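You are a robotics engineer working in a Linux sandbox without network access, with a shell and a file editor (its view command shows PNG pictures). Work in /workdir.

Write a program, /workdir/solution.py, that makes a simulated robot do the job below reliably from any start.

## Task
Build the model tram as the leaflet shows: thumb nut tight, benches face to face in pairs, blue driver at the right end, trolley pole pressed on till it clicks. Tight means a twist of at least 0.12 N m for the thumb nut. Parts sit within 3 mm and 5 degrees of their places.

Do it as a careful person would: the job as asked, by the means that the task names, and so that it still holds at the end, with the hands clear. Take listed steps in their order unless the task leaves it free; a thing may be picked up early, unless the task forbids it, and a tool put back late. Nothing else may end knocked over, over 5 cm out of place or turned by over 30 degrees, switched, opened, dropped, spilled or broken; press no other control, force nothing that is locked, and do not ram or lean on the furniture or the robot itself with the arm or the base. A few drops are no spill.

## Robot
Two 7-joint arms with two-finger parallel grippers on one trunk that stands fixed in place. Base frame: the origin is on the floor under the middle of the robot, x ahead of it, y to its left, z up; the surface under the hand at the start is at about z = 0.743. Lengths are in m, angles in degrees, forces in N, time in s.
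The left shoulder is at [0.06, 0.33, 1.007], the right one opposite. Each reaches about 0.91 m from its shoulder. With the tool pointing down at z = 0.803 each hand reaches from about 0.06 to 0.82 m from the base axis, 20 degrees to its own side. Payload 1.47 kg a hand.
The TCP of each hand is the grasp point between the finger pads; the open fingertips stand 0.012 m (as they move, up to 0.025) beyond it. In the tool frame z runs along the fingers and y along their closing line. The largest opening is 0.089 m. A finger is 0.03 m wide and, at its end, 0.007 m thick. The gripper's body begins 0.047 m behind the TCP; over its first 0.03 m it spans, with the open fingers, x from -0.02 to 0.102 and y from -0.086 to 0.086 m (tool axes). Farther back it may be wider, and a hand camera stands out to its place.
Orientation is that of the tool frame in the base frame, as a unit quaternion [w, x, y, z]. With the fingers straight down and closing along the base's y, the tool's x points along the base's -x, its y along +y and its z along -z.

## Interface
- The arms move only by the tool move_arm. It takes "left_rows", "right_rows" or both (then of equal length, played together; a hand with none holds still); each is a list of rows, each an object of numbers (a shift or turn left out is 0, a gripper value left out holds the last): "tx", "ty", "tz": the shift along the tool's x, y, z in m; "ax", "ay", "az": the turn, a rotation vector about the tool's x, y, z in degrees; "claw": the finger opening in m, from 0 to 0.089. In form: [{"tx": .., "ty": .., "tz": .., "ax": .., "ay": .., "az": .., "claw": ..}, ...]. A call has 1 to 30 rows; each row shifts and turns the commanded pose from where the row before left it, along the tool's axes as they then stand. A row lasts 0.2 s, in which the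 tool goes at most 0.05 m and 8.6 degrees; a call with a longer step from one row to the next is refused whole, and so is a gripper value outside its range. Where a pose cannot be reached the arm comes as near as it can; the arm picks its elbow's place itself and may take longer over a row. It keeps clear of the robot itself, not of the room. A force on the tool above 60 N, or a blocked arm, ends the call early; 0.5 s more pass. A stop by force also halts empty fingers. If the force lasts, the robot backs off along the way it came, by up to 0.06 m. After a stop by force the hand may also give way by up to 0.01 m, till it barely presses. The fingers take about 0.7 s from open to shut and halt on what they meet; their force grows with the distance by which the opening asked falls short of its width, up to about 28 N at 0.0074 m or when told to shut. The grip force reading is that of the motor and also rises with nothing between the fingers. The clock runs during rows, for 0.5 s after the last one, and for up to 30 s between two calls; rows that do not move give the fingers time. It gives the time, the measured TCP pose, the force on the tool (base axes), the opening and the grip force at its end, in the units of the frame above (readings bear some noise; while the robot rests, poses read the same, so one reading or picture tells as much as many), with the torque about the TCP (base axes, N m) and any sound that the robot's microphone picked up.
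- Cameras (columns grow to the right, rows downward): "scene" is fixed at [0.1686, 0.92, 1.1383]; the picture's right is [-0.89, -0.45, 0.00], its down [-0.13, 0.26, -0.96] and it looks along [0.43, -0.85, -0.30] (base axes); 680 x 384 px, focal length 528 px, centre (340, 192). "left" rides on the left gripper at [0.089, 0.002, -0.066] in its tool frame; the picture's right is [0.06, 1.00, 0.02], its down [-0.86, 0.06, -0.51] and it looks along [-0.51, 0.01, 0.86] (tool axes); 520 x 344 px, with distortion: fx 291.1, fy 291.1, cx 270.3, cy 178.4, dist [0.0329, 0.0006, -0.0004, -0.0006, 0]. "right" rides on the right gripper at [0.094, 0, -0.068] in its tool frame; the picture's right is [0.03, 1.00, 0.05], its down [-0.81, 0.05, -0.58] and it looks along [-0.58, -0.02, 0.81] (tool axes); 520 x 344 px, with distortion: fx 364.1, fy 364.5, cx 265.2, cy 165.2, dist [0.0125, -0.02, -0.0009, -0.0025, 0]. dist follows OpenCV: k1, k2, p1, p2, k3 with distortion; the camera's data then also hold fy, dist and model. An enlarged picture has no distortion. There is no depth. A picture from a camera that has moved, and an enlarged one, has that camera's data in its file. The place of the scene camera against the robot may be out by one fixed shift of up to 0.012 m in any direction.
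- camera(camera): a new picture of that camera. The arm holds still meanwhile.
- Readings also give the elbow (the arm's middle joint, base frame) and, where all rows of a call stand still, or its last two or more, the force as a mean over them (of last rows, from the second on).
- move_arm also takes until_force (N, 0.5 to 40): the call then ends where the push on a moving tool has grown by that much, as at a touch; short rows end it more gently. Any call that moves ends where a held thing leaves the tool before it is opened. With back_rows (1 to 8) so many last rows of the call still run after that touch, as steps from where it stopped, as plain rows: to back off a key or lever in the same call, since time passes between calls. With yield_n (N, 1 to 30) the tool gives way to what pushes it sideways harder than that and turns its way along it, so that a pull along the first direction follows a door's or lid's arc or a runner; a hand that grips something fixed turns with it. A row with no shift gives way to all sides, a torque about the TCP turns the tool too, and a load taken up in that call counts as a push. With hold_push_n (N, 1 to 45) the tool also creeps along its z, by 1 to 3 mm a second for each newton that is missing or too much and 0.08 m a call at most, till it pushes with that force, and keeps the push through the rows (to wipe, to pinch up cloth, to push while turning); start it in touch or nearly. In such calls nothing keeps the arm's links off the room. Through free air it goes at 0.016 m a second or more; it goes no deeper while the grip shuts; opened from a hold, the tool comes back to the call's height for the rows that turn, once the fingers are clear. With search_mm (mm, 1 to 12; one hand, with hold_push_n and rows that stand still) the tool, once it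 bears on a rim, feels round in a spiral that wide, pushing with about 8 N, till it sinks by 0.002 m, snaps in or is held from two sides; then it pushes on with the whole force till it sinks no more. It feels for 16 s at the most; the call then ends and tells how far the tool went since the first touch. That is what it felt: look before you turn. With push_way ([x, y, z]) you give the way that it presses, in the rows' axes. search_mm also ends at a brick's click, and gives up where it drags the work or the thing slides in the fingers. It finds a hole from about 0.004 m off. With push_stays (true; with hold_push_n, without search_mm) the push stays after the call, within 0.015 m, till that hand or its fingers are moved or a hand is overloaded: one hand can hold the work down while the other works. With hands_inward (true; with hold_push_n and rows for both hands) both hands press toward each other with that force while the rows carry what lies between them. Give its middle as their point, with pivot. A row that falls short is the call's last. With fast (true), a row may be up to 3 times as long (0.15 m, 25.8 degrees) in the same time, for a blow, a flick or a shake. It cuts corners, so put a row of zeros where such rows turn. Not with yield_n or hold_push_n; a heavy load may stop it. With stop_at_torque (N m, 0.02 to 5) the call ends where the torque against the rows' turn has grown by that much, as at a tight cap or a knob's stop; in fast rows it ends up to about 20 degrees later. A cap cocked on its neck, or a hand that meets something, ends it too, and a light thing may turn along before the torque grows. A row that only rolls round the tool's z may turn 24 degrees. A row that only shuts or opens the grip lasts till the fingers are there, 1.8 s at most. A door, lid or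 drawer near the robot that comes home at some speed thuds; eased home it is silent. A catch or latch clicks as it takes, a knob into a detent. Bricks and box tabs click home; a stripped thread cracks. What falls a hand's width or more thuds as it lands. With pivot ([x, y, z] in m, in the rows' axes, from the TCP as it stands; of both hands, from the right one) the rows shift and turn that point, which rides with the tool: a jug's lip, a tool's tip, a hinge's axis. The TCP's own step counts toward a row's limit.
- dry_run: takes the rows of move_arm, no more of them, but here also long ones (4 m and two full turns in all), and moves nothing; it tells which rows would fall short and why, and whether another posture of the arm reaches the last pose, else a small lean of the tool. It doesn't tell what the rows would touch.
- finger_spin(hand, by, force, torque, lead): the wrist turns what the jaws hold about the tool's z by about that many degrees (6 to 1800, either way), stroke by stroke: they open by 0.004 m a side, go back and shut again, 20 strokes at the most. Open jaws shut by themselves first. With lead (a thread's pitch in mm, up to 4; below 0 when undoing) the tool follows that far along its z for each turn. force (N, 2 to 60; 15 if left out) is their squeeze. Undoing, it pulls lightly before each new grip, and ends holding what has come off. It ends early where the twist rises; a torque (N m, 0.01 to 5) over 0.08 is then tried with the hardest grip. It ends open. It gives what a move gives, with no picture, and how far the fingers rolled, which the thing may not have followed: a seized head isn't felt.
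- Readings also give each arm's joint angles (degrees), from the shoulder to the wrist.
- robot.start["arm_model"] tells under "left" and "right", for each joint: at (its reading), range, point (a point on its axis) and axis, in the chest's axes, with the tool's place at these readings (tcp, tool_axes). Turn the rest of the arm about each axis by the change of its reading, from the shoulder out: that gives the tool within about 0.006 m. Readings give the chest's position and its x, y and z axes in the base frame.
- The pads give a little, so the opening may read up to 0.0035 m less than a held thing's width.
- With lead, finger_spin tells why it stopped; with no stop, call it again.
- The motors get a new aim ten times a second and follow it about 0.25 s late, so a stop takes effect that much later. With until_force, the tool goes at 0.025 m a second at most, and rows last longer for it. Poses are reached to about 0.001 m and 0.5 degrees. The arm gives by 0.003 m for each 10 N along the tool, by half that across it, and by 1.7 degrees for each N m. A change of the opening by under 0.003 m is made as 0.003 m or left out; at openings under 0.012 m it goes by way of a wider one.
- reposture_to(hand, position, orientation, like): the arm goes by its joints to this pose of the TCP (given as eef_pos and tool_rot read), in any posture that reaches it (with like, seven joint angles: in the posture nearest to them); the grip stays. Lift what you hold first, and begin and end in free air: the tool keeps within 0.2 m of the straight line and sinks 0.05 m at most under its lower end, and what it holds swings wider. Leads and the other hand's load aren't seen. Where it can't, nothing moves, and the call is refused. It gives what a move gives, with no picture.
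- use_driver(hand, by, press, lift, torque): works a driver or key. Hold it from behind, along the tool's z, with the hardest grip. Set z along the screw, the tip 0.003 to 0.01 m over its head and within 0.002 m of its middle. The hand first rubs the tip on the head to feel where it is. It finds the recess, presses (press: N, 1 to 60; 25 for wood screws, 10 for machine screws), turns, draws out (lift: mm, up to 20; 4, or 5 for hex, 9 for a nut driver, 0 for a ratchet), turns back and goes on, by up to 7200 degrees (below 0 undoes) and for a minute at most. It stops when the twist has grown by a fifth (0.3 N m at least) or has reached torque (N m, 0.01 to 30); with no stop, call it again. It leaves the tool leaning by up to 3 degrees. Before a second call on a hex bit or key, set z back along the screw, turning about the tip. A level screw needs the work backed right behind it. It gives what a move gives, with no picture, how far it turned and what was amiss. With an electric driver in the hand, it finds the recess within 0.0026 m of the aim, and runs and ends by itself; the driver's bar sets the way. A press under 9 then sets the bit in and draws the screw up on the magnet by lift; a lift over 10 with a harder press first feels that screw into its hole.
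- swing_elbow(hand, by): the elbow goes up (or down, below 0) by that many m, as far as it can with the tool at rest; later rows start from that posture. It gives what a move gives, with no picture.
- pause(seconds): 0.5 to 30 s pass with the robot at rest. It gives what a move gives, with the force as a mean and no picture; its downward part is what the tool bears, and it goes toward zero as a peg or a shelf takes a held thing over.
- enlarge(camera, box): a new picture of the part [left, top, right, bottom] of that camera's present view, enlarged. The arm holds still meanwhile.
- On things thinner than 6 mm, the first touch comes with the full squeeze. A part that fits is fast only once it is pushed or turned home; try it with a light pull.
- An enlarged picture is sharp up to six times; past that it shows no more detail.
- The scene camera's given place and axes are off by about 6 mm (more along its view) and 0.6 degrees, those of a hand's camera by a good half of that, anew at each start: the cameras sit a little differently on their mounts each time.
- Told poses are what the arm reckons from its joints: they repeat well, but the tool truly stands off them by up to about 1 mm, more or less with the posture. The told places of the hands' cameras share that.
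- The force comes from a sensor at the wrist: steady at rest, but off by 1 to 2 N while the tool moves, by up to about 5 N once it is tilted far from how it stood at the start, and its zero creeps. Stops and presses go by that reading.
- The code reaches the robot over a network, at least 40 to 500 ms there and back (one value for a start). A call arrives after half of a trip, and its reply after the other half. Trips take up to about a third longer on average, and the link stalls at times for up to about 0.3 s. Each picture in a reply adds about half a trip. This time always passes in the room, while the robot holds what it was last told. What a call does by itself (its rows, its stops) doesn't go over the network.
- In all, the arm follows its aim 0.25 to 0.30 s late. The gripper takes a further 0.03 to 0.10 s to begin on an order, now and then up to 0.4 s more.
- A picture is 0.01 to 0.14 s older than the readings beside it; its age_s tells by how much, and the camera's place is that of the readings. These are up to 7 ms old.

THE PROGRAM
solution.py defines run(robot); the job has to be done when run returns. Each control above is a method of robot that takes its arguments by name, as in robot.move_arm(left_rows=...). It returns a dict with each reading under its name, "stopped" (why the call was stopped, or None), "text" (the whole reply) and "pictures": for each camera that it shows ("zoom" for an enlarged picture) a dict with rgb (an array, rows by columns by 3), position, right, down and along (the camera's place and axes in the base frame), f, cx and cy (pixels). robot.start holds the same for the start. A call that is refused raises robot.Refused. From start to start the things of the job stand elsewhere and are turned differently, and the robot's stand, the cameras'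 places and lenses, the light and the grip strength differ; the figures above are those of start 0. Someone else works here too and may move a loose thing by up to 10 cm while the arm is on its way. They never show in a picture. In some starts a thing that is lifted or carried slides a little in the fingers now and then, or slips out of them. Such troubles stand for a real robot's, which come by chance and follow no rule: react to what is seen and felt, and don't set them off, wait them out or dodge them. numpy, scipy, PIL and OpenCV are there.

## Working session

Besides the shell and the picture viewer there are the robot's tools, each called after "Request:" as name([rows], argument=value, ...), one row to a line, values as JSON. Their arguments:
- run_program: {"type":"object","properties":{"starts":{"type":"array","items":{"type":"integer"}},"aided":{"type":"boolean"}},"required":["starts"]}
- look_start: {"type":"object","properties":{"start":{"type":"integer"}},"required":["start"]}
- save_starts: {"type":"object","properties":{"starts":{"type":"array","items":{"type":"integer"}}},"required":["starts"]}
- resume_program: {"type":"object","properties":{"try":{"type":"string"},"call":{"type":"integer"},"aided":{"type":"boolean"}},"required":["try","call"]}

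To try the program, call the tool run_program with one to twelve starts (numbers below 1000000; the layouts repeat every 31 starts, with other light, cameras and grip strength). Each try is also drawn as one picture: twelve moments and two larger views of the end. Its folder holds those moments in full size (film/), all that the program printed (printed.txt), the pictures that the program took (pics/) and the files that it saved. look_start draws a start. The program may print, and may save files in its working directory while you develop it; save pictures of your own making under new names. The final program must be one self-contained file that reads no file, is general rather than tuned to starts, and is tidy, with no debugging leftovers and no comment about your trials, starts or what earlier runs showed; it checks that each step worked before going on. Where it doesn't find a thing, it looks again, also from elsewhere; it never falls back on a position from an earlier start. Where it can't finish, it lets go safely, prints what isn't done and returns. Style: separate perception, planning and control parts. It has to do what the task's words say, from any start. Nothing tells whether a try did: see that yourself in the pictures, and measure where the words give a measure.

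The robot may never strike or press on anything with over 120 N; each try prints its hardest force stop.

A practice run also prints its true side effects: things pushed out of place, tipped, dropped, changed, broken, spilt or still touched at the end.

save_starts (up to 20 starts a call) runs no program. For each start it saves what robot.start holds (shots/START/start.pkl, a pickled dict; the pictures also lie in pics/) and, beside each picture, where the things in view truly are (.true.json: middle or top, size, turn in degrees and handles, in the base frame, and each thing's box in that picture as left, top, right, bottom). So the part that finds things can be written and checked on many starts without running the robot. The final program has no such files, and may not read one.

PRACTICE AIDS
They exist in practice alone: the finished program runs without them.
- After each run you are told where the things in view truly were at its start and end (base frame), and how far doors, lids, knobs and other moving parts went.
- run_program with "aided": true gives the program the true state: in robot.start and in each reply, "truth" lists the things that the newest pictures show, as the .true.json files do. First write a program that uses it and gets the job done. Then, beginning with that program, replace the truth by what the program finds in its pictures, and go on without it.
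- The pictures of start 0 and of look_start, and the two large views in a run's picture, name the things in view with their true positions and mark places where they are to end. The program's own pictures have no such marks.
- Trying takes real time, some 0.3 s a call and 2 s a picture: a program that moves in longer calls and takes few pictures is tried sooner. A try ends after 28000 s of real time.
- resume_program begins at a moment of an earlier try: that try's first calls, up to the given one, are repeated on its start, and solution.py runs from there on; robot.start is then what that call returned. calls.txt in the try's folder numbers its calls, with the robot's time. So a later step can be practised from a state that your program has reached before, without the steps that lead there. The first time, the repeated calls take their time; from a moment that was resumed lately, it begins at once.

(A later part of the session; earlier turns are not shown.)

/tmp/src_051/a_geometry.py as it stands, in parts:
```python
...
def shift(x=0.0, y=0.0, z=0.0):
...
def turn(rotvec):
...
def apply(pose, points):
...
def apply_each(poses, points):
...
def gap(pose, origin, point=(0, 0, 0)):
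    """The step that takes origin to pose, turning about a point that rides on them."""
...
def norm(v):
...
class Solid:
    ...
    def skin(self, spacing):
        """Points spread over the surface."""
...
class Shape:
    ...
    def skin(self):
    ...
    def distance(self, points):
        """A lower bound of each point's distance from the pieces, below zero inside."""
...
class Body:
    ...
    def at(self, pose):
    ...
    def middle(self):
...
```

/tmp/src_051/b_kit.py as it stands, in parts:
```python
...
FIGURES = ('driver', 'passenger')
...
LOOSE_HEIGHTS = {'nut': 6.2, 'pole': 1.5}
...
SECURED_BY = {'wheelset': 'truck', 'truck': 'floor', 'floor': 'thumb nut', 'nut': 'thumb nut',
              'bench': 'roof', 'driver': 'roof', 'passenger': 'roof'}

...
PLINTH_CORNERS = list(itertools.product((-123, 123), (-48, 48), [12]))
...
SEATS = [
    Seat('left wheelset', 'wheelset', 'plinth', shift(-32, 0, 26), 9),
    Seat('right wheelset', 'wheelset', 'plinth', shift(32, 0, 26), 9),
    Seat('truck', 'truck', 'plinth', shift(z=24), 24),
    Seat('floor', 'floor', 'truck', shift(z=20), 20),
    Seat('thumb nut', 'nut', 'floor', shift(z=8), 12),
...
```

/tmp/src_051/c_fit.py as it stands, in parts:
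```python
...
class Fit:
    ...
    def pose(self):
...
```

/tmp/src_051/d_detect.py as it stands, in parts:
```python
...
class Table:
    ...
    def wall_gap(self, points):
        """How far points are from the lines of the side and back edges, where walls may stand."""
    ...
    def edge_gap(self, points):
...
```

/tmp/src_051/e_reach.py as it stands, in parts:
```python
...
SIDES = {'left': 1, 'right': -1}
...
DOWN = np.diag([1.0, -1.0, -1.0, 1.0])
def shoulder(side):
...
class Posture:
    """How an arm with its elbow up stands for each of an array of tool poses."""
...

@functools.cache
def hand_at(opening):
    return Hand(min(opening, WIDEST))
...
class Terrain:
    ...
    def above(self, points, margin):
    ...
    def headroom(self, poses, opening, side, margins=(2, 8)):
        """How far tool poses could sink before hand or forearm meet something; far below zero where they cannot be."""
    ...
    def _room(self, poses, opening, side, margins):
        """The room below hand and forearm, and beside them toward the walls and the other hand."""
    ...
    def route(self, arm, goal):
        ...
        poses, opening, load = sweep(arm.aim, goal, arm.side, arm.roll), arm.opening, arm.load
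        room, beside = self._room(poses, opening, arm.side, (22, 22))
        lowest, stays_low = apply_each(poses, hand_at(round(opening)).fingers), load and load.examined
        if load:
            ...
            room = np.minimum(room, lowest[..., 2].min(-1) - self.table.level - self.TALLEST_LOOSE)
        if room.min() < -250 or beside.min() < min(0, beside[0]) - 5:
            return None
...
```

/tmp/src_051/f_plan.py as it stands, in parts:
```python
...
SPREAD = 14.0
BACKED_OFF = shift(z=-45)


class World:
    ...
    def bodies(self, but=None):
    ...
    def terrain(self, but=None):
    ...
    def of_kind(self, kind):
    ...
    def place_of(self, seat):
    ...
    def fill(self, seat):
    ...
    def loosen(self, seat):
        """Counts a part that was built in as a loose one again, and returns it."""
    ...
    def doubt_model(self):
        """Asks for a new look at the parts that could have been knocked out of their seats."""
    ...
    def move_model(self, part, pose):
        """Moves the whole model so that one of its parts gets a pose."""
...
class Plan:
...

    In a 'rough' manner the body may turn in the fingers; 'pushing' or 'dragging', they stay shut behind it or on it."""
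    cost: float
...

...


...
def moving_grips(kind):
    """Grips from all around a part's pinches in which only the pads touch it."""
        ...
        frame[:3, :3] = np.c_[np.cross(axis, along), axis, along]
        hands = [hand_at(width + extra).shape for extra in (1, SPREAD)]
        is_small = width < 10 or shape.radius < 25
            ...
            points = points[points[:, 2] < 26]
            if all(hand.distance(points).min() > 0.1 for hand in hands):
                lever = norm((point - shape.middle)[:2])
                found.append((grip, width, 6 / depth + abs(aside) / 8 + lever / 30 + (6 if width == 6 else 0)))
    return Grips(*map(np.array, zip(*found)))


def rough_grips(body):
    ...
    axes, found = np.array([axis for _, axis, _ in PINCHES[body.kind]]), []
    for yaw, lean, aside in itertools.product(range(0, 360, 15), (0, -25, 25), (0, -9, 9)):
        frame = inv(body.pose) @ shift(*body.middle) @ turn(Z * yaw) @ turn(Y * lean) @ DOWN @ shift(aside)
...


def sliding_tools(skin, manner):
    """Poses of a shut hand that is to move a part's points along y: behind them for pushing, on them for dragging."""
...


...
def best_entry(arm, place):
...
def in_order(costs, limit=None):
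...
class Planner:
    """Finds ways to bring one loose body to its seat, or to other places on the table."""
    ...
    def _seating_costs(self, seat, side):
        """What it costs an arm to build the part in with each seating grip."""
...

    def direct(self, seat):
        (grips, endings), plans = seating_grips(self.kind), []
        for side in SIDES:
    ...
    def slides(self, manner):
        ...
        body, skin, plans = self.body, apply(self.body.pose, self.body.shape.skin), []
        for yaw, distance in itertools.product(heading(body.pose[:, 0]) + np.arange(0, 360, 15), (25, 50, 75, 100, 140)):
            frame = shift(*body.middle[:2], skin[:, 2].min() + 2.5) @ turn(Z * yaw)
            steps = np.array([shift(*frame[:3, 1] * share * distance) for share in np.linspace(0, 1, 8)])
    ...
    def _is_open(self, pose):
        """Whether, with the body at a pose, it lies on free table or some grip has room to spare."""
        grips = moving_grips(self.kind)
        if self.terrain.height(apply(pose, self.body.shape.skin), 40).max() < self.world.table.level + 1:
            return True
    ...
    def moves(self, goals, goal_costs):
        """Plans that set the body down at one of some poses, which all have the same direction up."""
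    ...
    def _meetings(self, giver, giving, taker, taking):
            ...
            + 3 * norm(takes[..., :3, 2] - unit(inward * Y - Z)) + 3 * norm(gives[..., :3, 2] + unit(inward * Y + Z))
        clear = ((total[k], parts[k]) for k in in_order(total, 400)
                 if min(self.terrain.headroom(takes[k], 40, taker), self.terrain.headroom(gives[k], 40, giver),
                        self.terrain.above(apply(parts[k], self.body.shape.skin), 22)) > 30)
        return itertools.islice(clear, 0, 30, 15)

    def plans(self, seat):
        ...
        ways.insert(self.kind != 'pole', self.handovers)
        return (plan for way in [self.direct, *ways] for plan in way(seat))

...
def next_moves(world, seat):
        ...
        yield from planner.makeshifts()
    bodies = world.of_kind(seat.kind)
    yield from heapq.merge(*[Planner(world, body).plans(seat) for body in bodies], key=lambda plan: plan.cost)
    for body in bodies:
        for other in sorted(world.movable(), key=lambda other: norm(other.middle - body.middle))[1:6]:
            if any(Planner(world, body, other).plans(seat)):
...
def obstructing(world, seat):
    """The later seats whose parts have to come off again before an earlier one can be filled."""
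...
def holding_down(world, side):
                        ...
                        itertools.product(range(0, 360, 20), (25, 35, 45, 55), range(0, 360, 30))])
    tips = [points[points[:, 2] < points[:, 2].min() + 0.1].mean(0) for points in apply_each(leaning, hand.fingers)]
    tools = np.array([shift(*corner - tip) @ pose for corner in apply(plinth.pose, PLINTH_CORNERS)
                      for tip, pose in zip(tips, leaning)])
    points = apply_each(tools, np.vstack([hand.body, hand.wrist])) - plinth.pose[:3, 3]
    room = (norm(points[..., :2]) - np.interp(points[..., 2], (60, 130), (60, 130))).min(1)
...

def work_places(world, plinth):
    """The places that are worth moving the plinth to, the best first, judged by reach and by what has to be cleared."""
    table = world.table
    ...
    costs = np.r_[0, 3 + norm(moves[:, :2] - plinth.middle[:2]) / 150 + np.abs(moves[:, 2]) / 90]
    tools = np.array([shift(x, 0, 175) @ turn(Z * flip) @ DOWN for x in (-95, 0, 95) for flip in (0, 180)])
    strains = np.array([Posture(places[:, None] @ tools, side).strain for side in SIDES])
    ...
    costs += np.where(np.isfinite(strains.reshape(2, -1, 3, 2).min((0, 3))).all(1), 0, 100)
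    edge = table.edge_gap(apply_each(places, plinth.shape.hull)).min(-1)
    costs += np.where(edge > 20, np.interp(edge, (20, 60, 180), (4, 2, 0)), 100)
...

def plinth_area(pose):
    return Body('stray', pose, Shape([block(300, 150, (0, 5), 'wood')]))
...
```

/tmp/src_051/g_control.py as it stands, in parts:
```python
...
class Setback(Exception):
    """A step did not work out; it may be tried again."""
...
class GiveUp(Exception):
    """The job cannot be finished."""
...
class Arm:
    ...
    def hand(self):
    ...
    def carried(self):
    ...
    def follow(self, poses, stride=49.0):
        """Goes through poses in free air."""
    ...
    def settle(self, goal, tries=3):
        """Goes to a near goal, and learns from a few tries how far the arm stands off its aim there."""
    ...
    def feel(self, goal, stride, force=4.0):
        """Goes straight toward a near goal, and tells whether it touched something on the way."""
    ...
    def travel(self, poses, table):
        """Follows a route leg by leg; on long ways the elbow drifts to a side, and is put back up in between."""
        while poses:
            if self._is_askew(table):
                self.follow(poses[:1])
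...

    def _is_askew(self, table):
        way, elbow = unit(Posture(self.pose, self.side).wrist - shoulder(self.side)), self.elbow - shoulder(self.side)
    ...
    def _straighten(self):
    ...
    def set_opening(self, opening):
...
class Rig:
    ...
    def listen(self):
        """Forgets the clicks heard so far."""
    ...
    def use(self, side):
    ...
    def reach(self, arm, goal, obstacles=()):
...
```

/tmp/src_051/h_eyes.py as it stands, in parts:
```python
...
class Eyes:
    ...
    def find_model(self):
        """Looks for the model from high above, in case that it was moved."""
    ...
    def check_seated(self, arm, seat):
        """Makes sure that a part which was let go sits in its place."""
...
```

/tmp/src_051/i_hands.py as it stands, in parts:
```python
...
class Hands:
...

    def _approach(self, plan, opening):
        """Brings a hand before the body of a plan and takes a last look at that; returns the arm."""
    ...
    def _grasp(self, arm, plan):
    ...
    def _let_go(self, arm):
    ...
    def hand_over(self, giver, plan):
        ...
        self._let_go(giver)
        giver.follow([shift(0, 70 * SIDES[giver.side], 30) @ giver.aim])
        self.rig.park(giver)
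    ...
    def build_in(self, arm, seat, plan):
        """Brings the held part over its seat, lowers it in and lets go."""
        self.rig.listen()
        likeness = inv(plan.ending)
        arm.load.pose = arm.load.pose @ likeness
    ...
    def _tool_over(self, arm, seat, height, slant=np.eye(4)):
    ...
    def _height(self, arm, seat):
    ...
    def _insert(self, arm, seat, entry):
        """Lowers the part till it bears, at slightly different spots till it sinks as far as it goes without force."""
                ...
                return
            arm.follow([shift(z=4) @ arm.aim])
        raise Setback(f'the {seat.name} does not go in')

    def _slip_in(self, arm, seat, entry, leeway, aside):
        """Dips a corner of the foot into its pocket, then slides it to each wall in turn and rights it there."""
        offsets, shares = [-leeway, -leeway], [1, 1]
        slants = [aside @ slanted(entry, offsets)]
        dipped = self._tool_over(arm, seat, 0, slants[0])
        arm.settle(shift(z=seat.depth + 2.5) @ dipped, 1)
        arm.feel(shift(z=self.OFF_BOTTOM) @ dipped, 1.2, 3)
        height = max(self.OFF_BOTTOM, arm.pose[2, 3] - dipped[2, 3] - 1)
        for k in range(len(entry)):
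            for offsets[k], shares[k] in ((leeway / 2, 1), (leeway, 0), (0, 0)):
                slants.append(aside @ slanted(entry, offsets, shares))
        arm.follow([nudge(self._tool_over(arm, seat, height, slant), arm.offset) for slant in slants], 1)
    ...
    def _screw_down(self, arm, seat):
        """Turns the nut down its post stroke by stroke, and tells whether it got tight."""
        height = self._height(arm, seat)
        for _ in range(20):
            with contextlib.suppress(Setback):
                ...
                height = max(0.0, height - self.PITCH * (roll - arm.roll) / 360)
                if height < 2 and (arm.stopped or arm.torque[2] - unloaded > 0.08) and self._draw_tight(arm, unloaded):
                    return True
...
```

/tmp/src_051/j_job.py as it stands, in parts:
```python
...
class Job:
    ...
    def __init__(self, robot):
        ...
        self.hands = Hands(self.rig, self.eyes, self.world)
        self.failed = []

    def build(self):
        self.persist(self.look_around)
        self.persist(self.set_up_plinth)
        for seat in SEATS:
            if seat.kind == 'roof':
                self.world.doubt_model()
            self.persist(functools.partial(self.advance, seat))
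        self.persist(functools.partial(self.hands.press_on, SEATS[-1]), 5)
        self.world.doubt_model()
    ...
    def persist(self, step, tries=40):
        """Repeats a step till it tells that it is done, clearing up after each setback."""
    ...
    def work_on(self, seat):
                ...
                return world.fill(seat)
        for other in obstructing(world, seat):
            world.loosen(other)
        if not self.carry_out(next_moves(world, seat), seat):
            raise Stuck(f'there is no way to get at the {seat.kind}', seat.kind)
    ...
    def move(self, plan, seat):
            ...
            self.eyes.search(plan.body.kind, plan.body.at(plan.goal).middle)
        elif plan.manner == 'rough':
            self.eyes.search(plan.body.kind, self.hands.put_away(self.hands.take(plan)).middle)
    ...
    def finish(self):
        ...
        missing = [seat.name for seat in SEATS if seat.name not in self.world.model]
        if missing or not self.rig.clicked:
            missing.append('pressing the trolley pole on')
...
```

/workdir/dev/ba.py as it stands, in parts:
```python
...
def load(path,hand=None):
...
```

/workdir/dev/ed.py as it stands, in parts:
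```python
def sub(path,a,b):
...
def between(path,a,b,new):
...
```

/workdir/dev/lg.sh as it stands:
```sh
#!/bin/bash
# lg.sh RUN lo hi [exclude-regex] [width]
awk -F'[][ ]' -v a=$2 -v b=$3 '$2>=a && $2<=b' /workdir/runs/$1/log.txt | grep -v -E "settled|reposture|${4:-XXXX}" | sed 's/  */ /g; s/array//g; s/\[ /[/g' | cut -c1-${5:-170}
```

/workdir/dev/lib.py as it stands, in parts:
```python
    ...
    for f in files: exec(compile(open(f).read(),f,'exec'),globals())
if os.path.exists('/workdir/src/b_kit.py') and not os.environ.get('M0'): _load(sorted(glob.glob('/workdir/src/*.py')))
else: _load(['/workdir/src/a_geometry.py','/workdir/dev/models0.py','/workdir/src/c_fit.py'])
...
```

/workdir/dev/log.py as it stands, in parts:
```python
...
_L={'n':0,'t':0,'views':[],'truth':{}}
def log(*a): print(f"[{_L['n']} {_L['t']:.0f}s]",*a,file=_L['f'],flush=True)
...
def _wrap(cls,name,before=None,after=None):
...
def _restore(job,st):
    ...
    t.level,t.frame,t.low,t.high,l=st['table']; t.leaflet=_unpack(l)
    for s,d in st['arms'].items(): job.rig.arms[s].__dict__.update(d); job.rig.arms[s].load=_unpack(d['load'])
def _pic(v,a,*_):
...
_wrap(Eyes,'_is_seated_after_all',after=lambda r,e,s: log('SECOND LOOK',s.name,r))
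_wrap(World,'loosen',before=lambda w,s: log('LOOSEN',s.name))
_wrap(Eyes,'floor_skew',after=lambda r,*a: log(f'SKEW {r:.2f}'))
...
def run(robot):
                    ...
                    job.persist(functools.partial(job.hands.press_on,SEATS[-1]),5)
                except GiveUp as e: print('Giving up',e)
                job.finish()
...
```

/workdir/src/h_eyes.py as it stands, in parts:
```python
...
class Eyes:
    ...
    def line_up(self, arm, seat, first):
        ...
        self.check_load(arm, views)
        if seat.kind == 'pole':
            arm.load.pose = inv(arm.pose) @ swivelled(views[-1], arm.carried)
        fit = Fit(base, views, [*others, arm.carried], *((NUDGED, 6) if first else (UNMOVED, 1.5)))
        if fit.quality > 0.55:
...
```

View /workdir/dev/v/a.png

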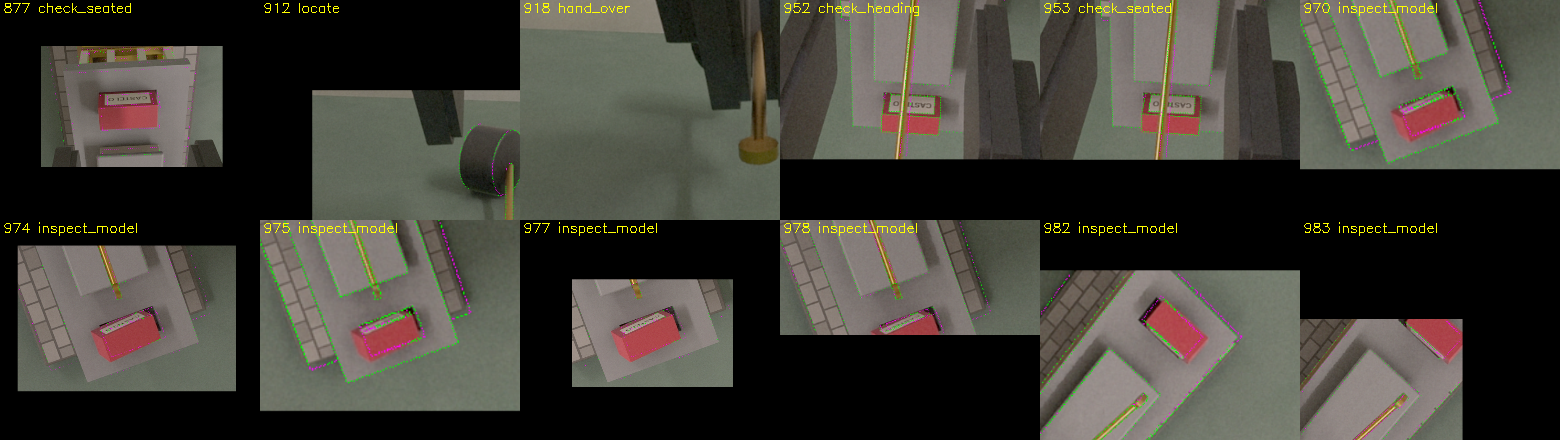

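```bash
cd /workdir/dev && cat > /tmp/e.py <<'E'
from ed import *
sub('b_kit.py',"""              'bench': 'roof', 'driver': 'roof', 'passenger': 'roof'}""","""              **dict.fromkeys(('bench', *FIGURES, 'side', 'cab'), 'roof')}""")
# nut
sub('i_hands.py',"""        height = self._height(arm, seat)
        for _ in range(20):""","""        height = min(self._height(arm, seat), LOOSE_HEIGHTS['nut'])
        for _ in range(20):""")
sub('i_hands.py',"if height < 2 and (arm.stopped","if height < 2.5 and (arm.stopped")
# route
sub('e_reach.py',"""        room, beside = self._room(poses, opening, arm.side, (22, 22))
        lowest,""","""        for _ in range(4):
            room, beside = self._room(poses, opening, arm.side, (22, 22))
            if beside.min() > min(0, beside[0]) - 5:
                break
            poses[:, 1, 3] -= 25 * SIDES[arm.side] * np.sin(np.linspace(0, np.pi, len(poses)))
        else:
            return None
        lowest,""")
sub('e_reach.py',"if room.min() < -250 or beside.min() < min(0, beside[0]) - 5:","if room.min() < -250:")
# travel
between('g_control.py','        while poses:\n            if self._is_askew','    def _is_askew','''        done = 0
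        while done < len(poses):
            is_askew = self._is_askew(table)
            if is_askew and done:
                self._straighten()
            count = 1 if is_askew and not done else int(np.clip((table.wall_gap(self.elbow) - 90) / 13, 3, 15))
            self.follow(poses[done:done + count], 25 if self.load else 49)
            done += count

''')
# handover retreat
sub('i_hands.py',"giver.follow([shift(0, 70 * SIDES[giver.side], 30) @ giver.aim])","giver.follow([STEP_ASIDE[giver.side] @ giver.aim])")
sub('f_plan.py',"BACKED_OFF = shift(z=-45)\n","BACKED_OFF = shift(z=-45)\nSTEP_ASIDE = {side: shift(-30, 60 * outward, 30) for side, outward in SIDES.items()}\n")
between('f_plan.py','        clear = ((total[k], parts[k])','        return itertools.islice(clear','''        ways = {taker: np.stack([takes @ BACKED_OFF, takes], 2), giver: np.stack([gives, STEP_ASIDE[giver] @ gives @ BACKED_OFF], 2)}
        clear = ((total[k], parts[k]) for k in in_order(total, 800)
                 if all(self.terrain.headroom(way[k], 40, side).min() > 30 for side, way in ways.items())
                 and self.terrain.above(apply(parts[k], self.body.shape.skin), 22) > 30)
''')
# grips
sub('f_plan.py',"""            if all(hand.distance(points).min() > 0.1 for hand in hands):
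                lever = norm((point - shape.middle)[:2])
                found.append((grip, width, 6 / depth + abs(aside) / 8 + lever / 30 + (6 if width == 6 else 0)))""",
"""            room = opened.distance(points).min() if closed.distance(points).min() > 0.1 else 0
            if room > 0.1:
                lever, is_pin = norm((point - shape.middle)[:2]), width == 6
                found.append((grip, width, 6 / depth + abs(aside) / 8 + lever / 30 + 6 * is_pin + 1.5 * max(0, 2 - room)))""")
sub('f_plan.py',"hands = [hand_at(width + extra).shape for extra in (1, SPREAD)]","closed, opened = (hand_at(width + extra).shape for extra in (1, SPREAD))")
sub('f_plan.py',"itertools.product(range(0, 360, 15), (0, -25, 25), (0, -9, 9))","itertools.product(range(0, 360, 15), range(-50, 51, 25), (0, -9, 9))")
between('f_plan.py','def sliding_tools','@functools.cache\ndef seating_grips','''def fingertip_first(attitudes):
    """Tool poses of some attitudes that put the lowest point of the shut fingers at the origin."""
    fingers = apply_each(attitudes, hand_at(0).fingers)
    return np.array([shift(*-points[points[:, 2] < points[:, 2].min() + 0.1].mean(0)) for points in fingers]) @ attitudes


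def sliding_tools(skin, manner):
    """Poses of a shut hand that is to move a part's points along y: behind them for pushing, on them for dragging."""
    lane = skin[np.abs(skin[:, 0]) < 18]
    if manner == 'pushing':
        tip, rolls = shift(y=lane[:, 1].min() - 18), (0, 180)
    else:
        tip, rolls = shift(z=lane[np.abs(lane[:, 1]) < 16, 2].max(initial=0) + 2), range(0, 360, 45)
    return tip @ fingertip_first(np.array([turn(Z * roll) @ turn(Y * lean) @ DOWN for roll in rolls for lean in range(-50, 51, 25)]))


''')
sub('f_plan.py',"(25, 50, 75, 100, 140)):\n            frame = shift(*body.middle[:2], skin","(30, 50, 75, 100, 140)):\n            frame = shift(*skin[:, :2].mean(0), skin")
sub('f_plan.py',"""        \"\"\"Whether, with the body at a pose, it lies on free table or some grip has room to spare.\"\"\"
        grips = moving_grips(self.kind)
""","""        \"\"\"Whether, with the body at a pose, it is in easy reach and lies on free table or some grip has room to spare.\"\"\"
        grips = moving_grips(self.kind)
        if min(norm(self.body.at(pose).middle - shoulder(side)) for side in SIDES) > 840:
            return False
""")
between('f_plan.py',"    tips = [points[points[:, 2] < points[:, 2].min() + 0.1].mean(0) for points in apply_each(leaning","    points = apply_each(tools, np.vstack","""    tools = np.concatenate([shift(*corner) @ fingertip_first(leaning) for corner in apply(plinth.pose, PLINTH_CORNERS)])
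""")
# reach of the model
between('f_plan.py',"    tools = np.array([shift(x, 0, 175)","    edge = table.edge_gap(apply_each(places","""    costs += 4 * np.minimum(building_strains(places), 4).mean((0, -2, -1)) + 100 * ~is_workable(places)
    costs += 3 * sum(~is_workable(shift(*apply(turn(Z * angle), 70 * X)) @ places) for angle in range(-90, 91, 45))
""")
sub('f_plan.py',"def work_places(world, plinth):\n","""def building_strains(places):
    \"\"\"The strain over the plinth at some places: for each arm, over both ends and the middle, either way round.\"\"\"
    tools = np.array([[shift(x, 0, 175) @ turn(Z * flip) @ DOWN for flip in (0, 180)] for x in (-95, 0, 95)])
    return np.array([Posture(places[..., None, None, :, :] @ tools, side).strain for side in SIDES])


def is_workable(places):
    return np.isfinite(building_strains(places).min((0, -1))).all(-1)


def work_places(world, plinth):
""")
sub('f_plan.py',"def plinth_area(pose):","""def model_moves(world):
    \"\"\"Plans that draw a model which was moved back to the place chosen for it, by its topmost firm part.\"\"\"
    model = world.model
    handle, way = model.get('floor') or model.get('truck') or model['plinth'], (world.reserved[0].pose - model['plinth'].pose)[:2, 3]
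    plans = Planner(world, handle).moves(shift(*way) @ handle.pose[None], np.zeros(1)) if norm(way) > 15 else []
    return [replace(plan, manner='drawing') for plan in plans]


def plinth_area(pose):""")
sub('f_plan.py',"""    bodies = world.of_kind(seat.kind)
    yield from heapq""","""    bodies = world.of_kind(seat.kind)
    if not is_workable(world.model['plinth'].pose) or not Planner(world, bodies[0]).can_seat(seat):
        yield from model_moves(world)
    yield from heapq""")
sub('f_plan.py',"    def direct(self, seat):\n","""    def can_seat(self, seat):
        return any(np.isfinite(self._seating_costs(seat, side)).any() for side in SIDES)

    def direct(self, seat):
""")
sub('f_plan.py',"return (plan for way in [self.direct, *ways] for plan in way(seat))","return (plan for way in [self.direct, *ways] if self.can_seat(seat) for plan in way(seat))")
sub('f_plan.py',"""    In a 'rough' manner the body may turn in the fingers; 'pushing' or 'dragging', they stay shut behind it or on it.\"\"\"""","""    In a 'rough' manner the body may turn in the fingers; 'pushing' or 'dragging', they stay shut behind it or on it;
    'drawing', they hold a part of the model and move it without lifting.\"\"\"""")
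sub('i_hands.py',"    def _approach(self, plan, opening):","""    def draw_model(self, plan):
        arm = self.rig.use(plan.side)
        arm.set_opening(plan.width + SPREAD)
        self.rig.reach(arm, plan.tool @ BACKED_OFF)
        self._grasp(arm, plan)
        start, arm.load = arm.pose, None
        arm.feel(shift(*(plan.goal - plan.body.pose)[:2, 3]) @ start, 4, 15)
        self.world.move_model(plan.body, shift(*(arm.pose - start)[:2, 3]) @ plan.body.pose)
        self._let_go(arm)
        self.eyes.find_model()

    def _approach(self, plan, opening):""")
sub('j_job.py',"        elif plan.manner == 'rough':","        elif plan.manner == 'drawing':\n            self.hands.draw_model(plan)\n        elif plan.manner == 'rough':")
# rim
sub('i_hands.py',"""            arm.follow([shift(z=4) @ arm.aim])
        raise Setback(f'the {seat.name} does not go in')
""","""            arm.follow([shift(z=4) @ arm.aim])
            if entry and attempt in (0, 3):
                self._feel_rim(arm, seat)
        raise Setback(f'the {seat.name} does not go in')

    def _feel_rim(self, arm, seat):
        \"\"\"Stands the held part on the rim of its pocket, to learn how far it has slid along the fingers.\"\"\"
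        aside = shift(y=2.5)
        arm.follow([shift(z=4) @ arm.aim])
        arm.settle(self._tool_over(arm, seat, self._height(arm, seat), aside), 1)
        if arm.feel(self._tool_over(arm, seat, 0, aside), 1.5):
            arm.load.pose = inv(arm.pose) @ shift(z=seat.depth - self._height(arm, seat)) @ arm.carried.pose
        arm.follow([shift(z=4) @ arm.aim])
""")
# final repair
sub('i_hands.py',"""        self.rig.listen()
        likeness""","""        if seat.kind == 'pole':
            self.rig.listen()
        likeness""")
sub('j_job.py',"""        self.world.doubt_model()
        self.persist(self.inspect, 5)
""","""        self.is_pole_fixed = True
        self.world.doubt_model()
        self.persist(functools.partial(self.advance, SEATS[-1]))
""")
sub('j_job.py',"        self.failed = []\n\n","        self.failed, self.is_pole_fixed = [], False\n\n")
sub('j_job.py',"""        for other in obstructing(world, seat):
            world.loosen(other)
""","""        if self.is_pole_fixed and seat.kind != 'box':
            raise GiveUp(f'the {seat.name} is out of place, and the trolley pole does not come off again')
        for other in () if self.is_pole_fixed else obstructing(world, seat):
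            world.loosen(other)
""")
sub('j_job.py',"        if missing or not self.rig.clicked:","        if not self.is_pole_fixed:")
E
python3 - < /tmp/e.py; cd ..; python3 dev/build.py dev/log.py; cd dev; python3 t26.py 051_start133:658 051_start133:218 051_start133:294 051_start133:323 051_start136:1018; python3 t41.py; cat t36.py
```

```text
3272 lines
051_start133:658 passenger [] -> left floor [725. 113. 790.] drawing c3.7 w58 lean 0 to [680.  85. 786.] [ 0. -0.  1.] 2s
051_start133:218 left wheelset [] -> left plinth [729. 112. 774.] drawing c1.1 w20 lean 0 to [680.  80. 742.] [0. 0. 1.] 1s
051_start133:294 truck [] -> left truck [473. 267. 756.] exact c0.5 w50 lean 0 seat 0s
051_start133:323 floor [] -> left truck [729. 112. 780.] drawing c2.6 w50 lean 0 to [681.  80. 767.] [0. 0. 1.] 2s
051_start136:1018 trolley pole [] -> right pole [ 899. -247.  745.] exact c32.6 w24.0 lean 46 to [ 643. -355.  749.] [0.2 1.  0. ] 10s
046_start104 [] 2
046_start104 ['right floor dragging c2.7 lean 0 by [-86. 111.   0.]', 'right floor dragging c3.3 lean 0 by [-112.   85.    0.]'] 7
046_start109 [] 2
046_start109 ['left side dragging c1.0 lean 0 by [45. 89.  0.]'] 7
from rv import *
import resource
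def rss(): return resource.getrusage(resource.RUSAGE_SELF).ru_maxrss//1024
seen=set()
for dd in sorted(glob.glob('/workdir/runs/0[34]*_start*'),key=lambda s:(int(s.split('start')[1].split('_')[0])%31,-int(os.path.basename(s)[:3]))):
    name=os.path.basename(dd); st=int(name.split('start')[1].split('_')[0])%31
    if st in seen or not os.path.exists(dd+'/views.pkl') or sys.argv[1:] and str(st) not in sys.argv: continue
    R=Run(name); ns=[n for n,m in R.meta.items() if m['tag']=='_read_mark']
    if not ns or R.meta[ns[0]]['state']['model']: continue
    seen.add(st); w=world_of(R.meta[ns[0]]['state']); pl=w.of_kind('plinth')[0]; out=[]; t=time.time()
    for _ in range(8):
        p=next(plinth_moves(w,pl),None)
        if not p: break
        out.append(f'{p.side[0]} {p.body.kind}>{p.goal[:2,3].round()} c{p.cost:.0f}'); p.body.pose=p.goal
    print(st,' '.join(out),f'{time.time()-t:.0f}s',rss(),flush=True)
```

```bash
cd /workdir/dev && sed -i "s/0\[34\]\*/0[345]*/; s/print(st,' '/print(st,m0,' '/; s/out=\[\]; t=/m0=np.r_[pl.middle[:2],heading(pl.pose[:,0])].round().astype(int); out=[]; t=/; s/{p.goal\[:2,3\].round()} c/{np.r_[p.goal[:2,3],heading(p.goal[:,0])].round().astype(int) if p.body is pl else str()} c/" t36.py && timeout 560 python3 t36.py
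```

```text
0 [715 -50  -1] l floor> c5 r plinth>[580  40 -76] c2 4s 266
1 [ 739 -173   82] r floor> c8 r plinth>[ 560 -120   82] c1 3s 267
2 [645  52 125] r bench> c3 l plinth>[600  20  95] c1 6s 274
3 [716  35  96] r passenger> c2 r nut> c3 l plinth>[600 100  96] c2 24s 299
4 [609  -2  78]  1s 304
5 [621 175  16] l bench> c2 r bench> c3 l plinth>[520  60  76] c1 11s 309
6 [670  16 129] l plinth>[580 -20  84] c1 2s 310
7 [622 -21 100]  1s 310
8 [ 589 -205  158] r box> c2 r plinth>[560 -40  83] c1 8s 324
9 [674  26 113] l bench> c3 l plinth>[600 100  83] c1 6s 324
10 [666 202 152] l plinth>[600 180  92] c1 2s 324
11 [ 661 -147   98] l roof> c2 l truck> c3 r plinth>[540 -80  83] c1 9s 344
12 [687  77  47] l plinth>[620  80  77] c1 2s 344
13 [600 -14 155] r driver> c3 l plinth>[580 -40  80] c1 12s 344
14 [532  93  88]  1s 344
15 [ 602 -201   -9] r box> c3 r plinth>[560 -40 -99] c1 7s 344
16 [646 102 125] l plinth>[620  60  95] c1 3s 344
17 [606 104  91]  1s 378
18 [721 -12  69] r floor> c6 r plinth>[ 560 -100   84] c2 4s 378
19 [716 104  91] r floor> c5 l box> c3 l plinth>[540  80 106] c1 9s 378
20 [673  34 103] l plinth>[640  60  73] c1 3s 378
21 [681 -65   8] l truck> c3 r plinth>[620  40  83] c1 5s 378
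22 [613 -10  93]  1s 378
23 [642   6  50] l plinth>[580   0  80] c1 3s 378
24 [692  42  74] l cab> c3 l plinth>[620  40  89] c1 7s 378
25 [663  73  50] r bench> c2 l plinth>[560  20  80] c1 9s 378
26 [619 -71 101]  1s 378
27 [679  88  94] l plinth>[640 120  79] c1 4s 378
28 [679 187  95] l floor> c5 r cab> c4 r wheelset> c3 l plinth>[520  80  95] c1 12s 378
29 [736  -1   2] r floor> c6 l truck> c3 r plinth>[580  40 -73] c2 9s 378
30 [704   2 111] r floor> c6 l plinth>[580  20  96] c2 5s 378
```

```bash
cd /workdir/dev && cat > /tmp/e.py <<'E'
from ed import *
sub('j_job.py',"""        self.persist(self.set_up_plinth)
        for seat in SEATS:""","""        self.persist(self.set_up_plinth)
        self.assemble()

    def assemble(self):
        for seat in SEATS:""")
s=open('log.py').read()
a=s.index("                    for seat in SEATS:"); b=s.index("                except GiveUp as e")
s=s[:a]+"                    job.assemble()\n"+s[b:]
s=s.replace("_wrap(World,'loosen'","_wrap(Hands,'_feel_rim',before=lambda h,a,s:_L.update(lp=a.load.pose),after=lambda r,h,a,s: log('RIM',s.name,gap(a.load.pose,_L['lp'])[:3]))\n_wrap(World,'loosen'")
open('log.py','w').write(s)
E
python3 - < /tmp/e.py; cat sl.py; cd ..; python3 - <<'E'
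import pickle
for r,lo,hi in (('051_start132',945,970),('051_start136',640,660)):
    print(sorted(k for k in pickle.load(open(f'runs/{r}/states.pkl','rb')) if lo<k<hi), [v['n'] for v in pickle.load(open(f'runs/{r}/views.pkl','rb')) if lo<v['n']<hi])
E
python3 dev/build.py dev/log.py 051_start133:658
```

```text
# very short log: one line for each plan
import sys,glob,re
for d in sorted(glob.glob(f'/workdir/runs/{sys.argv[1]}*')):
    out=[]; cur=''
    for l in open(d+'/log.txt'):
        m=re.match(r'\[(\d+) (\d+)s\] +(.*)',l)
        if not m: out.append(l.rstrip()[:150]); continue
        n,t,s=m.groups(); s=re.sub(' +',' ',s).replace('array','').replace('[ ','[')
        if s.startswith('PLAN'):
            k=re.search(r'(left|right) (\w+) \[',s); lean=re.search(r'lean (\d+)',s)[1]
            out.append(f" |{n} {k[1][0].upper()}:{k[2][:5]}"+('' if s.endswith('seat') else '-hand' if 'handover' in s else '-ROUGH' if 'ROUGH' in s else '-PUSH' if 'PUSH' in s else f'-mv{lean}'))
        elif s.startswith('HEIGHT'):
            h=float(re.search(r' (-?\d+\.\d)\d F',s)[1])
            if h>2: out.append(f' {h:.0f}')
        elif s.startswith('< pushed'): out.append(' p'+s.split()[2])
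        elif s.startswith('< dry_run'): out.append(' ~')
        elif s.startswith(('INSPECTED','SECOND','LOOSEN')): out.append(' {'+s.replace('INSPECTED','I').replace(' []','')+'}')
        elif s.startswith('DROPPED'): out.append(' DROP')
        elif s.startswith('SKEW'): out.append(' sk'+s[5:])
        elif s.startswith('swivel'): out.append(f" sw{float(s.split()[-1]):.1f}")
        elif s.startswith('SETBACK') and 'slipped out' in s: out.append(' lost')
        elif s.startswith('<') and ('thud' in s or 'left the tool' in s or 'snap' in s): out.append(' thud' if 'thud' in s else ' snap' if 'snap' in s else ' SLIP')
        elif s.startswith('PIN'): out.append(' pin-' if 'None' in s else ' pin')
        elif s.startswith(('SETBACK','END','REFUSED','<','Traceback','PIN','DROPPED')): out.append(f'\n  [{n}] {s[:110]}\n')
    print(d.split('/')[-1],''.join(out).replace('\n\n','\n'))
[953] [946, 952, 953]
[] [647, 650, 656]
3277 lines
```

Request:
resume_program(try="051_start133", call=658, aided=true)

```text
start 133: the program ran to its end; ended at 1823 s after 441 calls; force stops 0; side effects: tram roof is still touched; picture: runs/052_start133/film.png
truly, at the start (base frame, m): cobbled plinth middle [0.675, 0.028, 0.774], turned -67.0 degrees; wheelset middle [0.626, 0.481, 0.753], turned 134.0 degrees; wheelset middle [0.698, -0.14, 0.753], turned 84.0 degrees; tram truck middle [0.473, 0.267, 0.755], turned 110.0 degrees; tram floor middle [0.477, 0.033, 0.746], turned -96.0 degrees; tram bench middle [0.516, -0.109, 0.757], turned -1.0 degrees; tram bench middle [0.547, 0.053, 0.757], turned 84.0 degrees; tram bench middle [0.817, 0.109, 0.757], turned 151.0 degrees; tram bench middle [0.598, -0.323, 0.757], turned -51.0 degrees; driver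 figure middle [0.501, -0.264, 0.762], turned 16.0 degrees; passenger figure middle [0.616, -0.232, 0.762], turned -21.0 degrees; tram side middle [0.56, 0.347, 0.774], turned -96.0 degrees; tram side middle [0.603, 0.342, 0.774], turned 84.0 degrees; tram cab middle [0.84, -0.212, 0.77], turned 178.0 degrees; tram cab middle [0.572, -0.093, 0.77], turned 137.0 degrees; tram roof middle [0.784, 0.46, 0.758], turned 146.0 degrees
truly, at the end (base frame, m): cobbled plinth middle [0.68, 0.088, 0.774], turned -112.0 degrees; tram truck middle [0.679, 0.088, 0.779], turned -111.0 degrees; tram floor middle [0.679, 0.088, 0.79], turned 69.0 degrees; tram bench middle [0.688, 0.11, 0.804], turned 69.0 degrees; tram bench middle [0.699, 0.138, 0.804], turned -111.0 degrees; tram bench middle [0.66, 0.038, 0.804], turned 69.0 degrees; tram bench middle [0.671, 0.065, 0.804], turned -111.0 degrees; driver figure middle [0.652, 0.018, 0.809], turned -172.0 degrees; tram side middle [0.66, 0.095, 0.817], turned -111.0 degrees; tram side middle [0.699, 0.08, 0.817], turned 69.0 degrees; tram cab middle [0.714, 0.177, 0.817], turned 69.0 degrees; tram cab middle [0.645, -0.001, 0.817], turned -111.0 degrees; tram roof middle [0.68, 0.087, 0.855], turned -111.0 degrees; destination box middle [0.714, 0.176, 0.856], turned 69.0 degrees; destination box middle [0.645, 0.0, 0.855], turned 69.0 degrees; thumb nut middle [0.68, 0.088, 0.801], turned -108.0 degrees
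The tram is built.
```

```bash
cd /workdir && python3 dev/sl.py 052; tail -12 runs/052_start133/log.txt | cut -c1-250; tail -12 runs/052_start133/calls.txt; ls runs/052_start133/film
```

```text
052_start133  |660 L:floor-mv0 |675 R:passe-mv0 |694 L:passe |732 L:side |757 L:side |780 R:cab |811 R:cab-mv30 |829 L:cab {I 10} |888 L:roof-mv0 |905 L:roof |927 L:box |953 R:box-mv0 |973 L:box pin |1018 R:pole-hand sw0.2 sw0.1 3 sw-0.6 snap p12 p1 {I 4}
  [1099] END real 728 cpu 81 elbow -0.412 MB 357

[1074 1795s]    < pushed 1 ([1.0, -0.5, 1.5], 0.9016)
[1091 1807s]     fit inspect_model plinth q=0.75 n=825 [-0.04 -0.84 -0.61 -0.    0.    0.13]
[1091 1807s]     fit <genexpr> roof q=0.85 n=1154 [-0.   -0.03 -0.3  -0.    0.   -0.15]
[1091 1807s]     fit <genexpr> roof q=0.86 n=1147 [ 0.08  0.21 -0.21 -0.39  0.18 -0.17]
[1091 1807s]     fit <genexpr> box q=0.89 n=731 [-0.14  0.1   0.2   0.   -0.   -0.05]
[1091 1807s]     fit <genexpr> box q=0.90 n=730 [-0.14  0.13  0.2   0.26  0.01 -0.07]
[1091 1807s]     fit <genexpr> box q=0.95 n=494 [ 0.51  0.05 -0.44  0.    0.   -0.4 ]
[1091 1807s]     fit <genexpr> box q=0.95 n=492 [ 0.5   0.08 -0.48  0.11  0.08 -0.36]
[1091 1807s]     fit <genexpr> pole q=0.88 n=970 [ 0.64  0.84 -0.61 -0.    0.   -0.02]
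[1091 1807s]     fit <genexpr> pole q=0.88 n=957 [ 0.65  0.98 -0.59 -0.58  0.79  0.25]
[1091 1807s] INSPECTED 4 []
[1099 1823s] END real 728 cpu 81 elbow -0.412 MB 357
1088 1807.5 s enlarge
1089 1807.7 s enlarge
1090 1807.8 s enlarge
1091 1807.9 s enlarge
1092 1809.5 s dry_run
1093 1813.3 s move_arm
1094 1814.9 s move_arm
1095 1815.0 s dry_run
1096 1819.1 s move_arm
1097 1821.3 s move_arm
1098 1821.4 s dry_run
1099 1823.2 s move_arm
00_0s.png
01_52s.png
02_105s.png
03_177s.png
04_278s.png
05_433s.png
06_662s.png
07_820s.png
08_1011s.png
09_1246s.png
10_1532s.png
11_1823s.png
```

View /workdir/runs/052_start133/film.png

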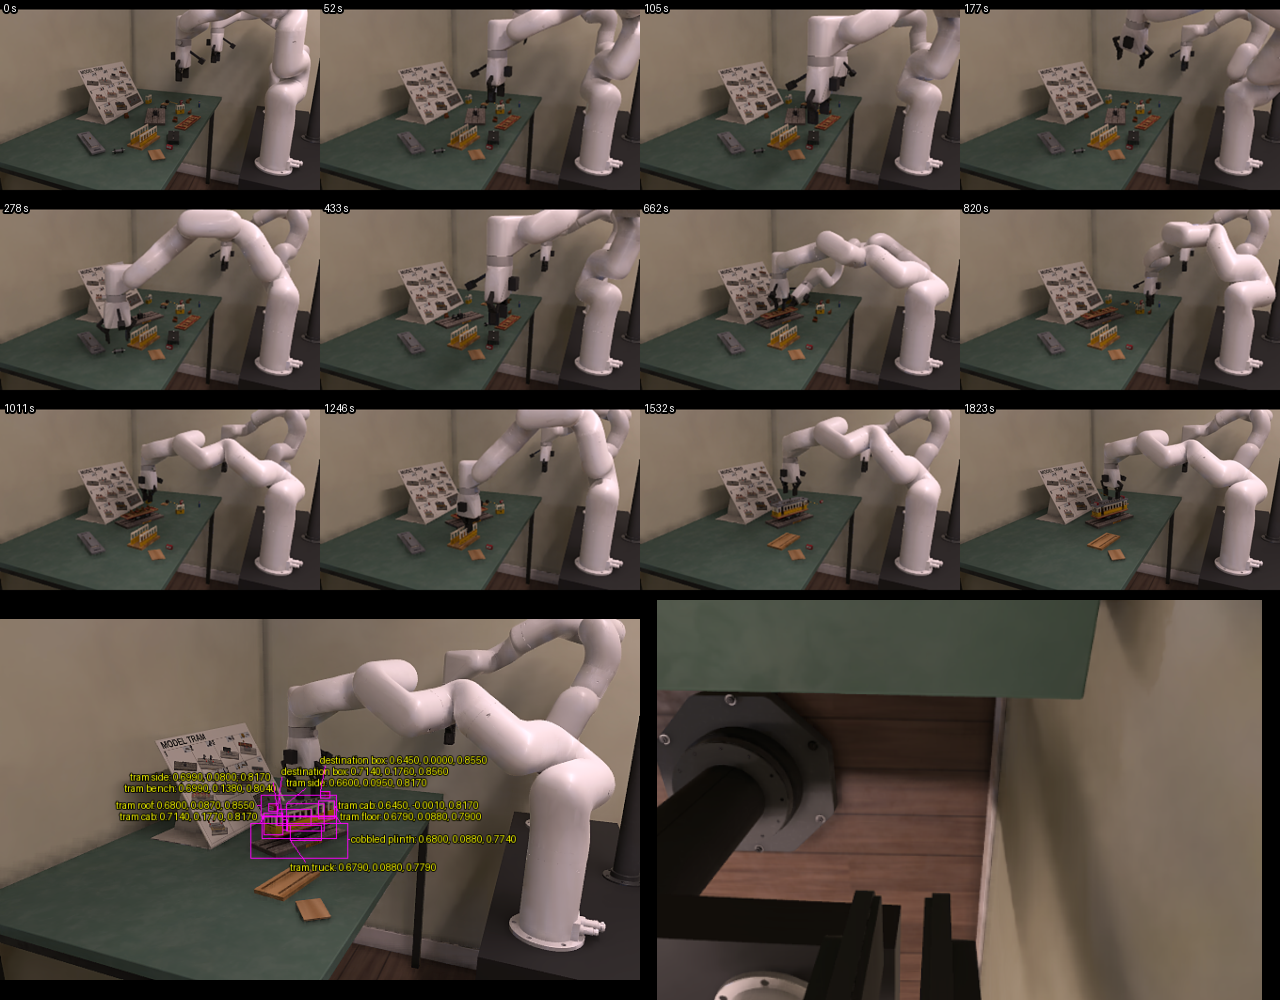

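```bash
cd /workdir && sed -i "s/    for s,d in st\['arms'\].items(): job.rig.arms\[s\].__dict__.update(d);/    for s,d in st['arms'].items(): job.rig.arms[s].home=shift(400,160*SIDES[s],1060)@DOWN; job.rig.arms[s].__dict__.update(d);/" dev/log.py && sed -i "s/('INSPECTED','SECOND','LOOSEN')/('INSPECTED','SECOND','LOOSEN','RIM')/" dev/sl.py && cat > dev/e3.py <<'E'
def experiment(job):
    seat=[s for s in SEATS if s.name not in job.world.model][0]; arm=job.rig.arms['left']; h=job.hands
    h._insert(arm,seat,best_entry(arm,job.world.place_of(seat)))
    job.world.fill(seat); h._let_go(arm); job.eyes.check_seated(arm,seat)
E
python3 dev/build.py dev/log.py dev/e3.py 051_start136:650
```

```text
3283 lines
```

Request:
resume_program(try="051_start136", call=650, aided=true)

```text
start 136: the program ran to its end; ended at 1062 s after 21 calls; force stops 0; side effects: none; picture: runs/053_start136/film.png
truly, at the start (base frame, m): cobbled plinth middle [0.686, 0.079, 0.769], turned 46.0 degrees; wheelset middle [0.65, 0.568, 0.748], turned -168.0 degrees; wheelset middle [0.533, -0.181, 0.748], turned -125.0 degrees; tram truck middle [0.635, 0.294, 0.75], turned 6.0 degrees; tram floor middle [0.493, 0.127, 0.741], turned -93.0 degrees; tram bench middle [0.48, -0.243, 0.751], turned -39.0 degrees; tram bench middle [0.571, -0.157, 0.751], turned -58.0 degrees; tram bench middle [0.624, -0.405, 0.751], turned 17.0 degrees; tram bench middle [0.6, -0.114, 0.751], turned 142.0 degrees; driver figure middle [0.565, -0.336, 0.757], turned 21.0 degrees; passenger figure middle [0.538, -0.415, 0.757], turned -22.0 degrees; tram side middle [0.571, 0.433, 0.769], turned -93.0 degrees; tram side middle [0.615, 0.431, 0.769], turned 87.0 degrees; tram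 cab middle [0.512, -0.109, 0.765], turned -85.0 degrees; tram cab middle [0.518, -0.307, 0.765], turned 1.0 degrees; tram roof middle [0.798, 0.39, 0.752], turned 2.0 degrees
truly, at the end (base frame, m): cobbled plinth middle [0.619, 0.076, 0.769], turned 91.0 degrees; tram truck middle [0.619, 0.076, 0.774], turned 90.0 degrees; tram floor middle [0.619, 0.076, 0.785], turned -90.0 degrees; tram bench middle [0.62, 0.1, 0.798], turned 90.0 degrees; tram bench middle [0.62, 0.052, 0.798], turned -90.0 degrees; tram bench middle [0.619, 0.13, 0.798], turned -90.0 degrees; tram bench middle [0.62, 0.023, 0.798], turned 90.0 degrees; driver figure middle [0.619, 0.151, 0.804], turned -11.0 degrees; passenger figure middle [0.62, 0.003, 0.804], turned -121.0 degrees; tram side middle [0.64, 0.077, 0.812], turned 90.0 degrees; tram side middle [0.615, 0.431, 0.769], turned 87.0 degrees; tram cab middle [0.512, -0.109, 0.765], turned -85.0 degrees; tram cab middle [0.518, -0.307, 0.765], turned 1.0 degrees; tram roof middle [0.798, 0.39, 0.752], turned 2.0 degrees; destination box middle [0.649, -0.154, 0.745], turned -60.0 degrees; destination box middle [0.568, 0.614, 0.745], turned 63.0 degrees
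```

```bash
cd /workdir && dev/lg.sh 053_start136 0 9999 '' 200; python3 dev/build.py dev/log.py 051_start132:953
```

```text
[653 0s] fit check_load side q=0.83 n=322 [-0.18 -0.38 0.05 -0.05 -0.45 -0.06]
[653 0s] fit check_load side q=0.85 n=325 [-1.01 -0.23 3.59 0.23 0.02 -0.05]
[653 0s] fit line_up floor q=0.81 n=440 [-0.2 0.46 -0.15 -0. 0. -0.09]
[655 1032s] felt True 6.62 above goal; xy [-0.57 -0.14] F [-1. 0.7 1. ]
[656 1038s] slipped in: F [-0.9 1.1 0.1] at [0.39 0.04 5.57]
[657 1040s] felt True 9.97 above goal; xy [0.13 0.33] F [-0.7 0.7 0.3]
[657 1040s] HEIGHT near side 4.97 F [-0.7 0.7 0.3] T [-0.01 -0.11 -0.01] off [0.42 -0.16 4.97]
[659 1042s] HEIGHT near side 12.37 F [-0.9 0.3 0.1] T [-0.06 -0.13 -0.01] off [-0.28 -0.66 12.37]
[661 1045s] felt True 9.87 above goal; xy [0.23 0.43] F [-0.7 0.4 0.7]
[661 1045s] HEIGHT near side 9.87 F [-0.7 0.4 0.7] T [-0.09 -0.08 -0.01] off [0.53 2.24 9.87]
[662 1046s] RIM near side [-0.13 0.03 4.87]
[663 1046s] fit check_load side q=0.81 n=327 [-1.61 0.3 -0.07 0.34 -0.08 0.08]
[663 1046s] fit check_load side q=0.82 n=317 [-0.6 0.05 -4.4 0.05 -0.73 0.09]
[663 1046s] fit line_up floor q=0.72 n=422 [-0.28 -0.39 -0.09 -0. 0. -0.03]
[665 1050s] felt True 2.11 above goal; xy [-0.08 -0.83] F [-1.3 1. 0.9]
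[667 1058s] slipped in: F [-0.8 0.1 0. ] at [0.21 1.25 1.9 ]
[668 1059s] felt True 5.00 above goal; xy [-0.98 0.36] F [-0.7 0.3 0.5]
[668 1059s] HEIGHT near side 0.00 F [-0.7 0.3 0.5] T [-0.06 -0.1 -0.01] off [0.11 1.05 0. ]
[671 1062s] fit _is_seated floor q=0.76 n=555 [-0.49 0.64 0.04 -0. -0. 0.18]
[671 1062s] fit <genexpr> side q=0.78 n=483 [-0.3 -0.01 -0.17 -0. -0. -0.03]
[671 1062s] fit <genexpr> side q=0.84 n=440 [-0.22 0.03 0.09 -0.22 -0.64 -0.08]
[671 1062s] END real 48 cpu 2 elbow -0.3782 MB 136
3277 lines
```

Request:
resume_program(try="051_start132", call=953, aided=true)

```text
start 132: the program ran to its end; ended at 1728 s after 55 calls; force stops 0; side effects: none; picture: runs/054_start132/film.png
truly, at the start (base frame, m): cobbled plinth middle [0.59, -0.205, 0.763], turned 158.0 degrees; wheelset middle [0.396, 0.449, 0.742], turned -43.0 degrees; wheelset middle [0.597, -0.314, 0.742], turned -90.0 degrees; tram truck middle [0.731, 0.101, 0.744], turned 148.0 degrees; tram floor middle [0.389, -0.026, 0.735], turned 87.0 degrees; tram bench middle [0.392, -0.346, 0.745], turned 85.0 degrees; tram bench middle [0.347, -0.272, 0.745], turned -10.0 degrees; tram bench middle [0.566, 0.406, 0.745], turned 13.0 degrees; tram bench middle [0.321, -0.437, 0.745], turned -2.0 degrees; driver figure middle [0.389, -0.235, 0.751], turned -39.0 degrees; passenger figure middle [0.494, -0.303, 0.751], turned 163.0 degrees; tram side middle [0.509, 0.247, 0.763], turned -86.0 degrees; tram side middle [0.553, 0.249, 0.763], turned 94.0 degrees; tram cab middle [0.694, -0.044, 0.759], turned 103.0 degrees; tram cab middle [0.427, -0.485, 0.759], turned -60.0 degrees; tram roof middle [0.73, 0.246, 0.746], turned -27.0 degrees
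truly, at the end (base frame, m): cobbled plinth middle [0.552, 0.016, 0.763], turned 83.0 degrees; tram floor middle [0.552, 0.017, 0.779], turned -97.0 degrees; tram side middle [0.531, 0.019, 0.806], turned -97.0 degrees; tram side middle [0.574, 0.014, 0.806], turned 83.0 degrees; tram cab middle [0.541, -0.078, 0.806], turned -97.0 degrees; tram roof middle [0.553, 0.017, 0.843], turned 83.0 degrees; destination box middle [0.542, -0.077, 0.844], turned 83.0 degrees; destination box middle [0.564, 0.11, 0.844], turned -97.0 degrees; trolley pole middle [0.55, -0.009, 0.876], turned 82.0 degrees; wall holder middle [0.531, 0.248, 0.735], turned -87.0 degrees
The tram is built.
```

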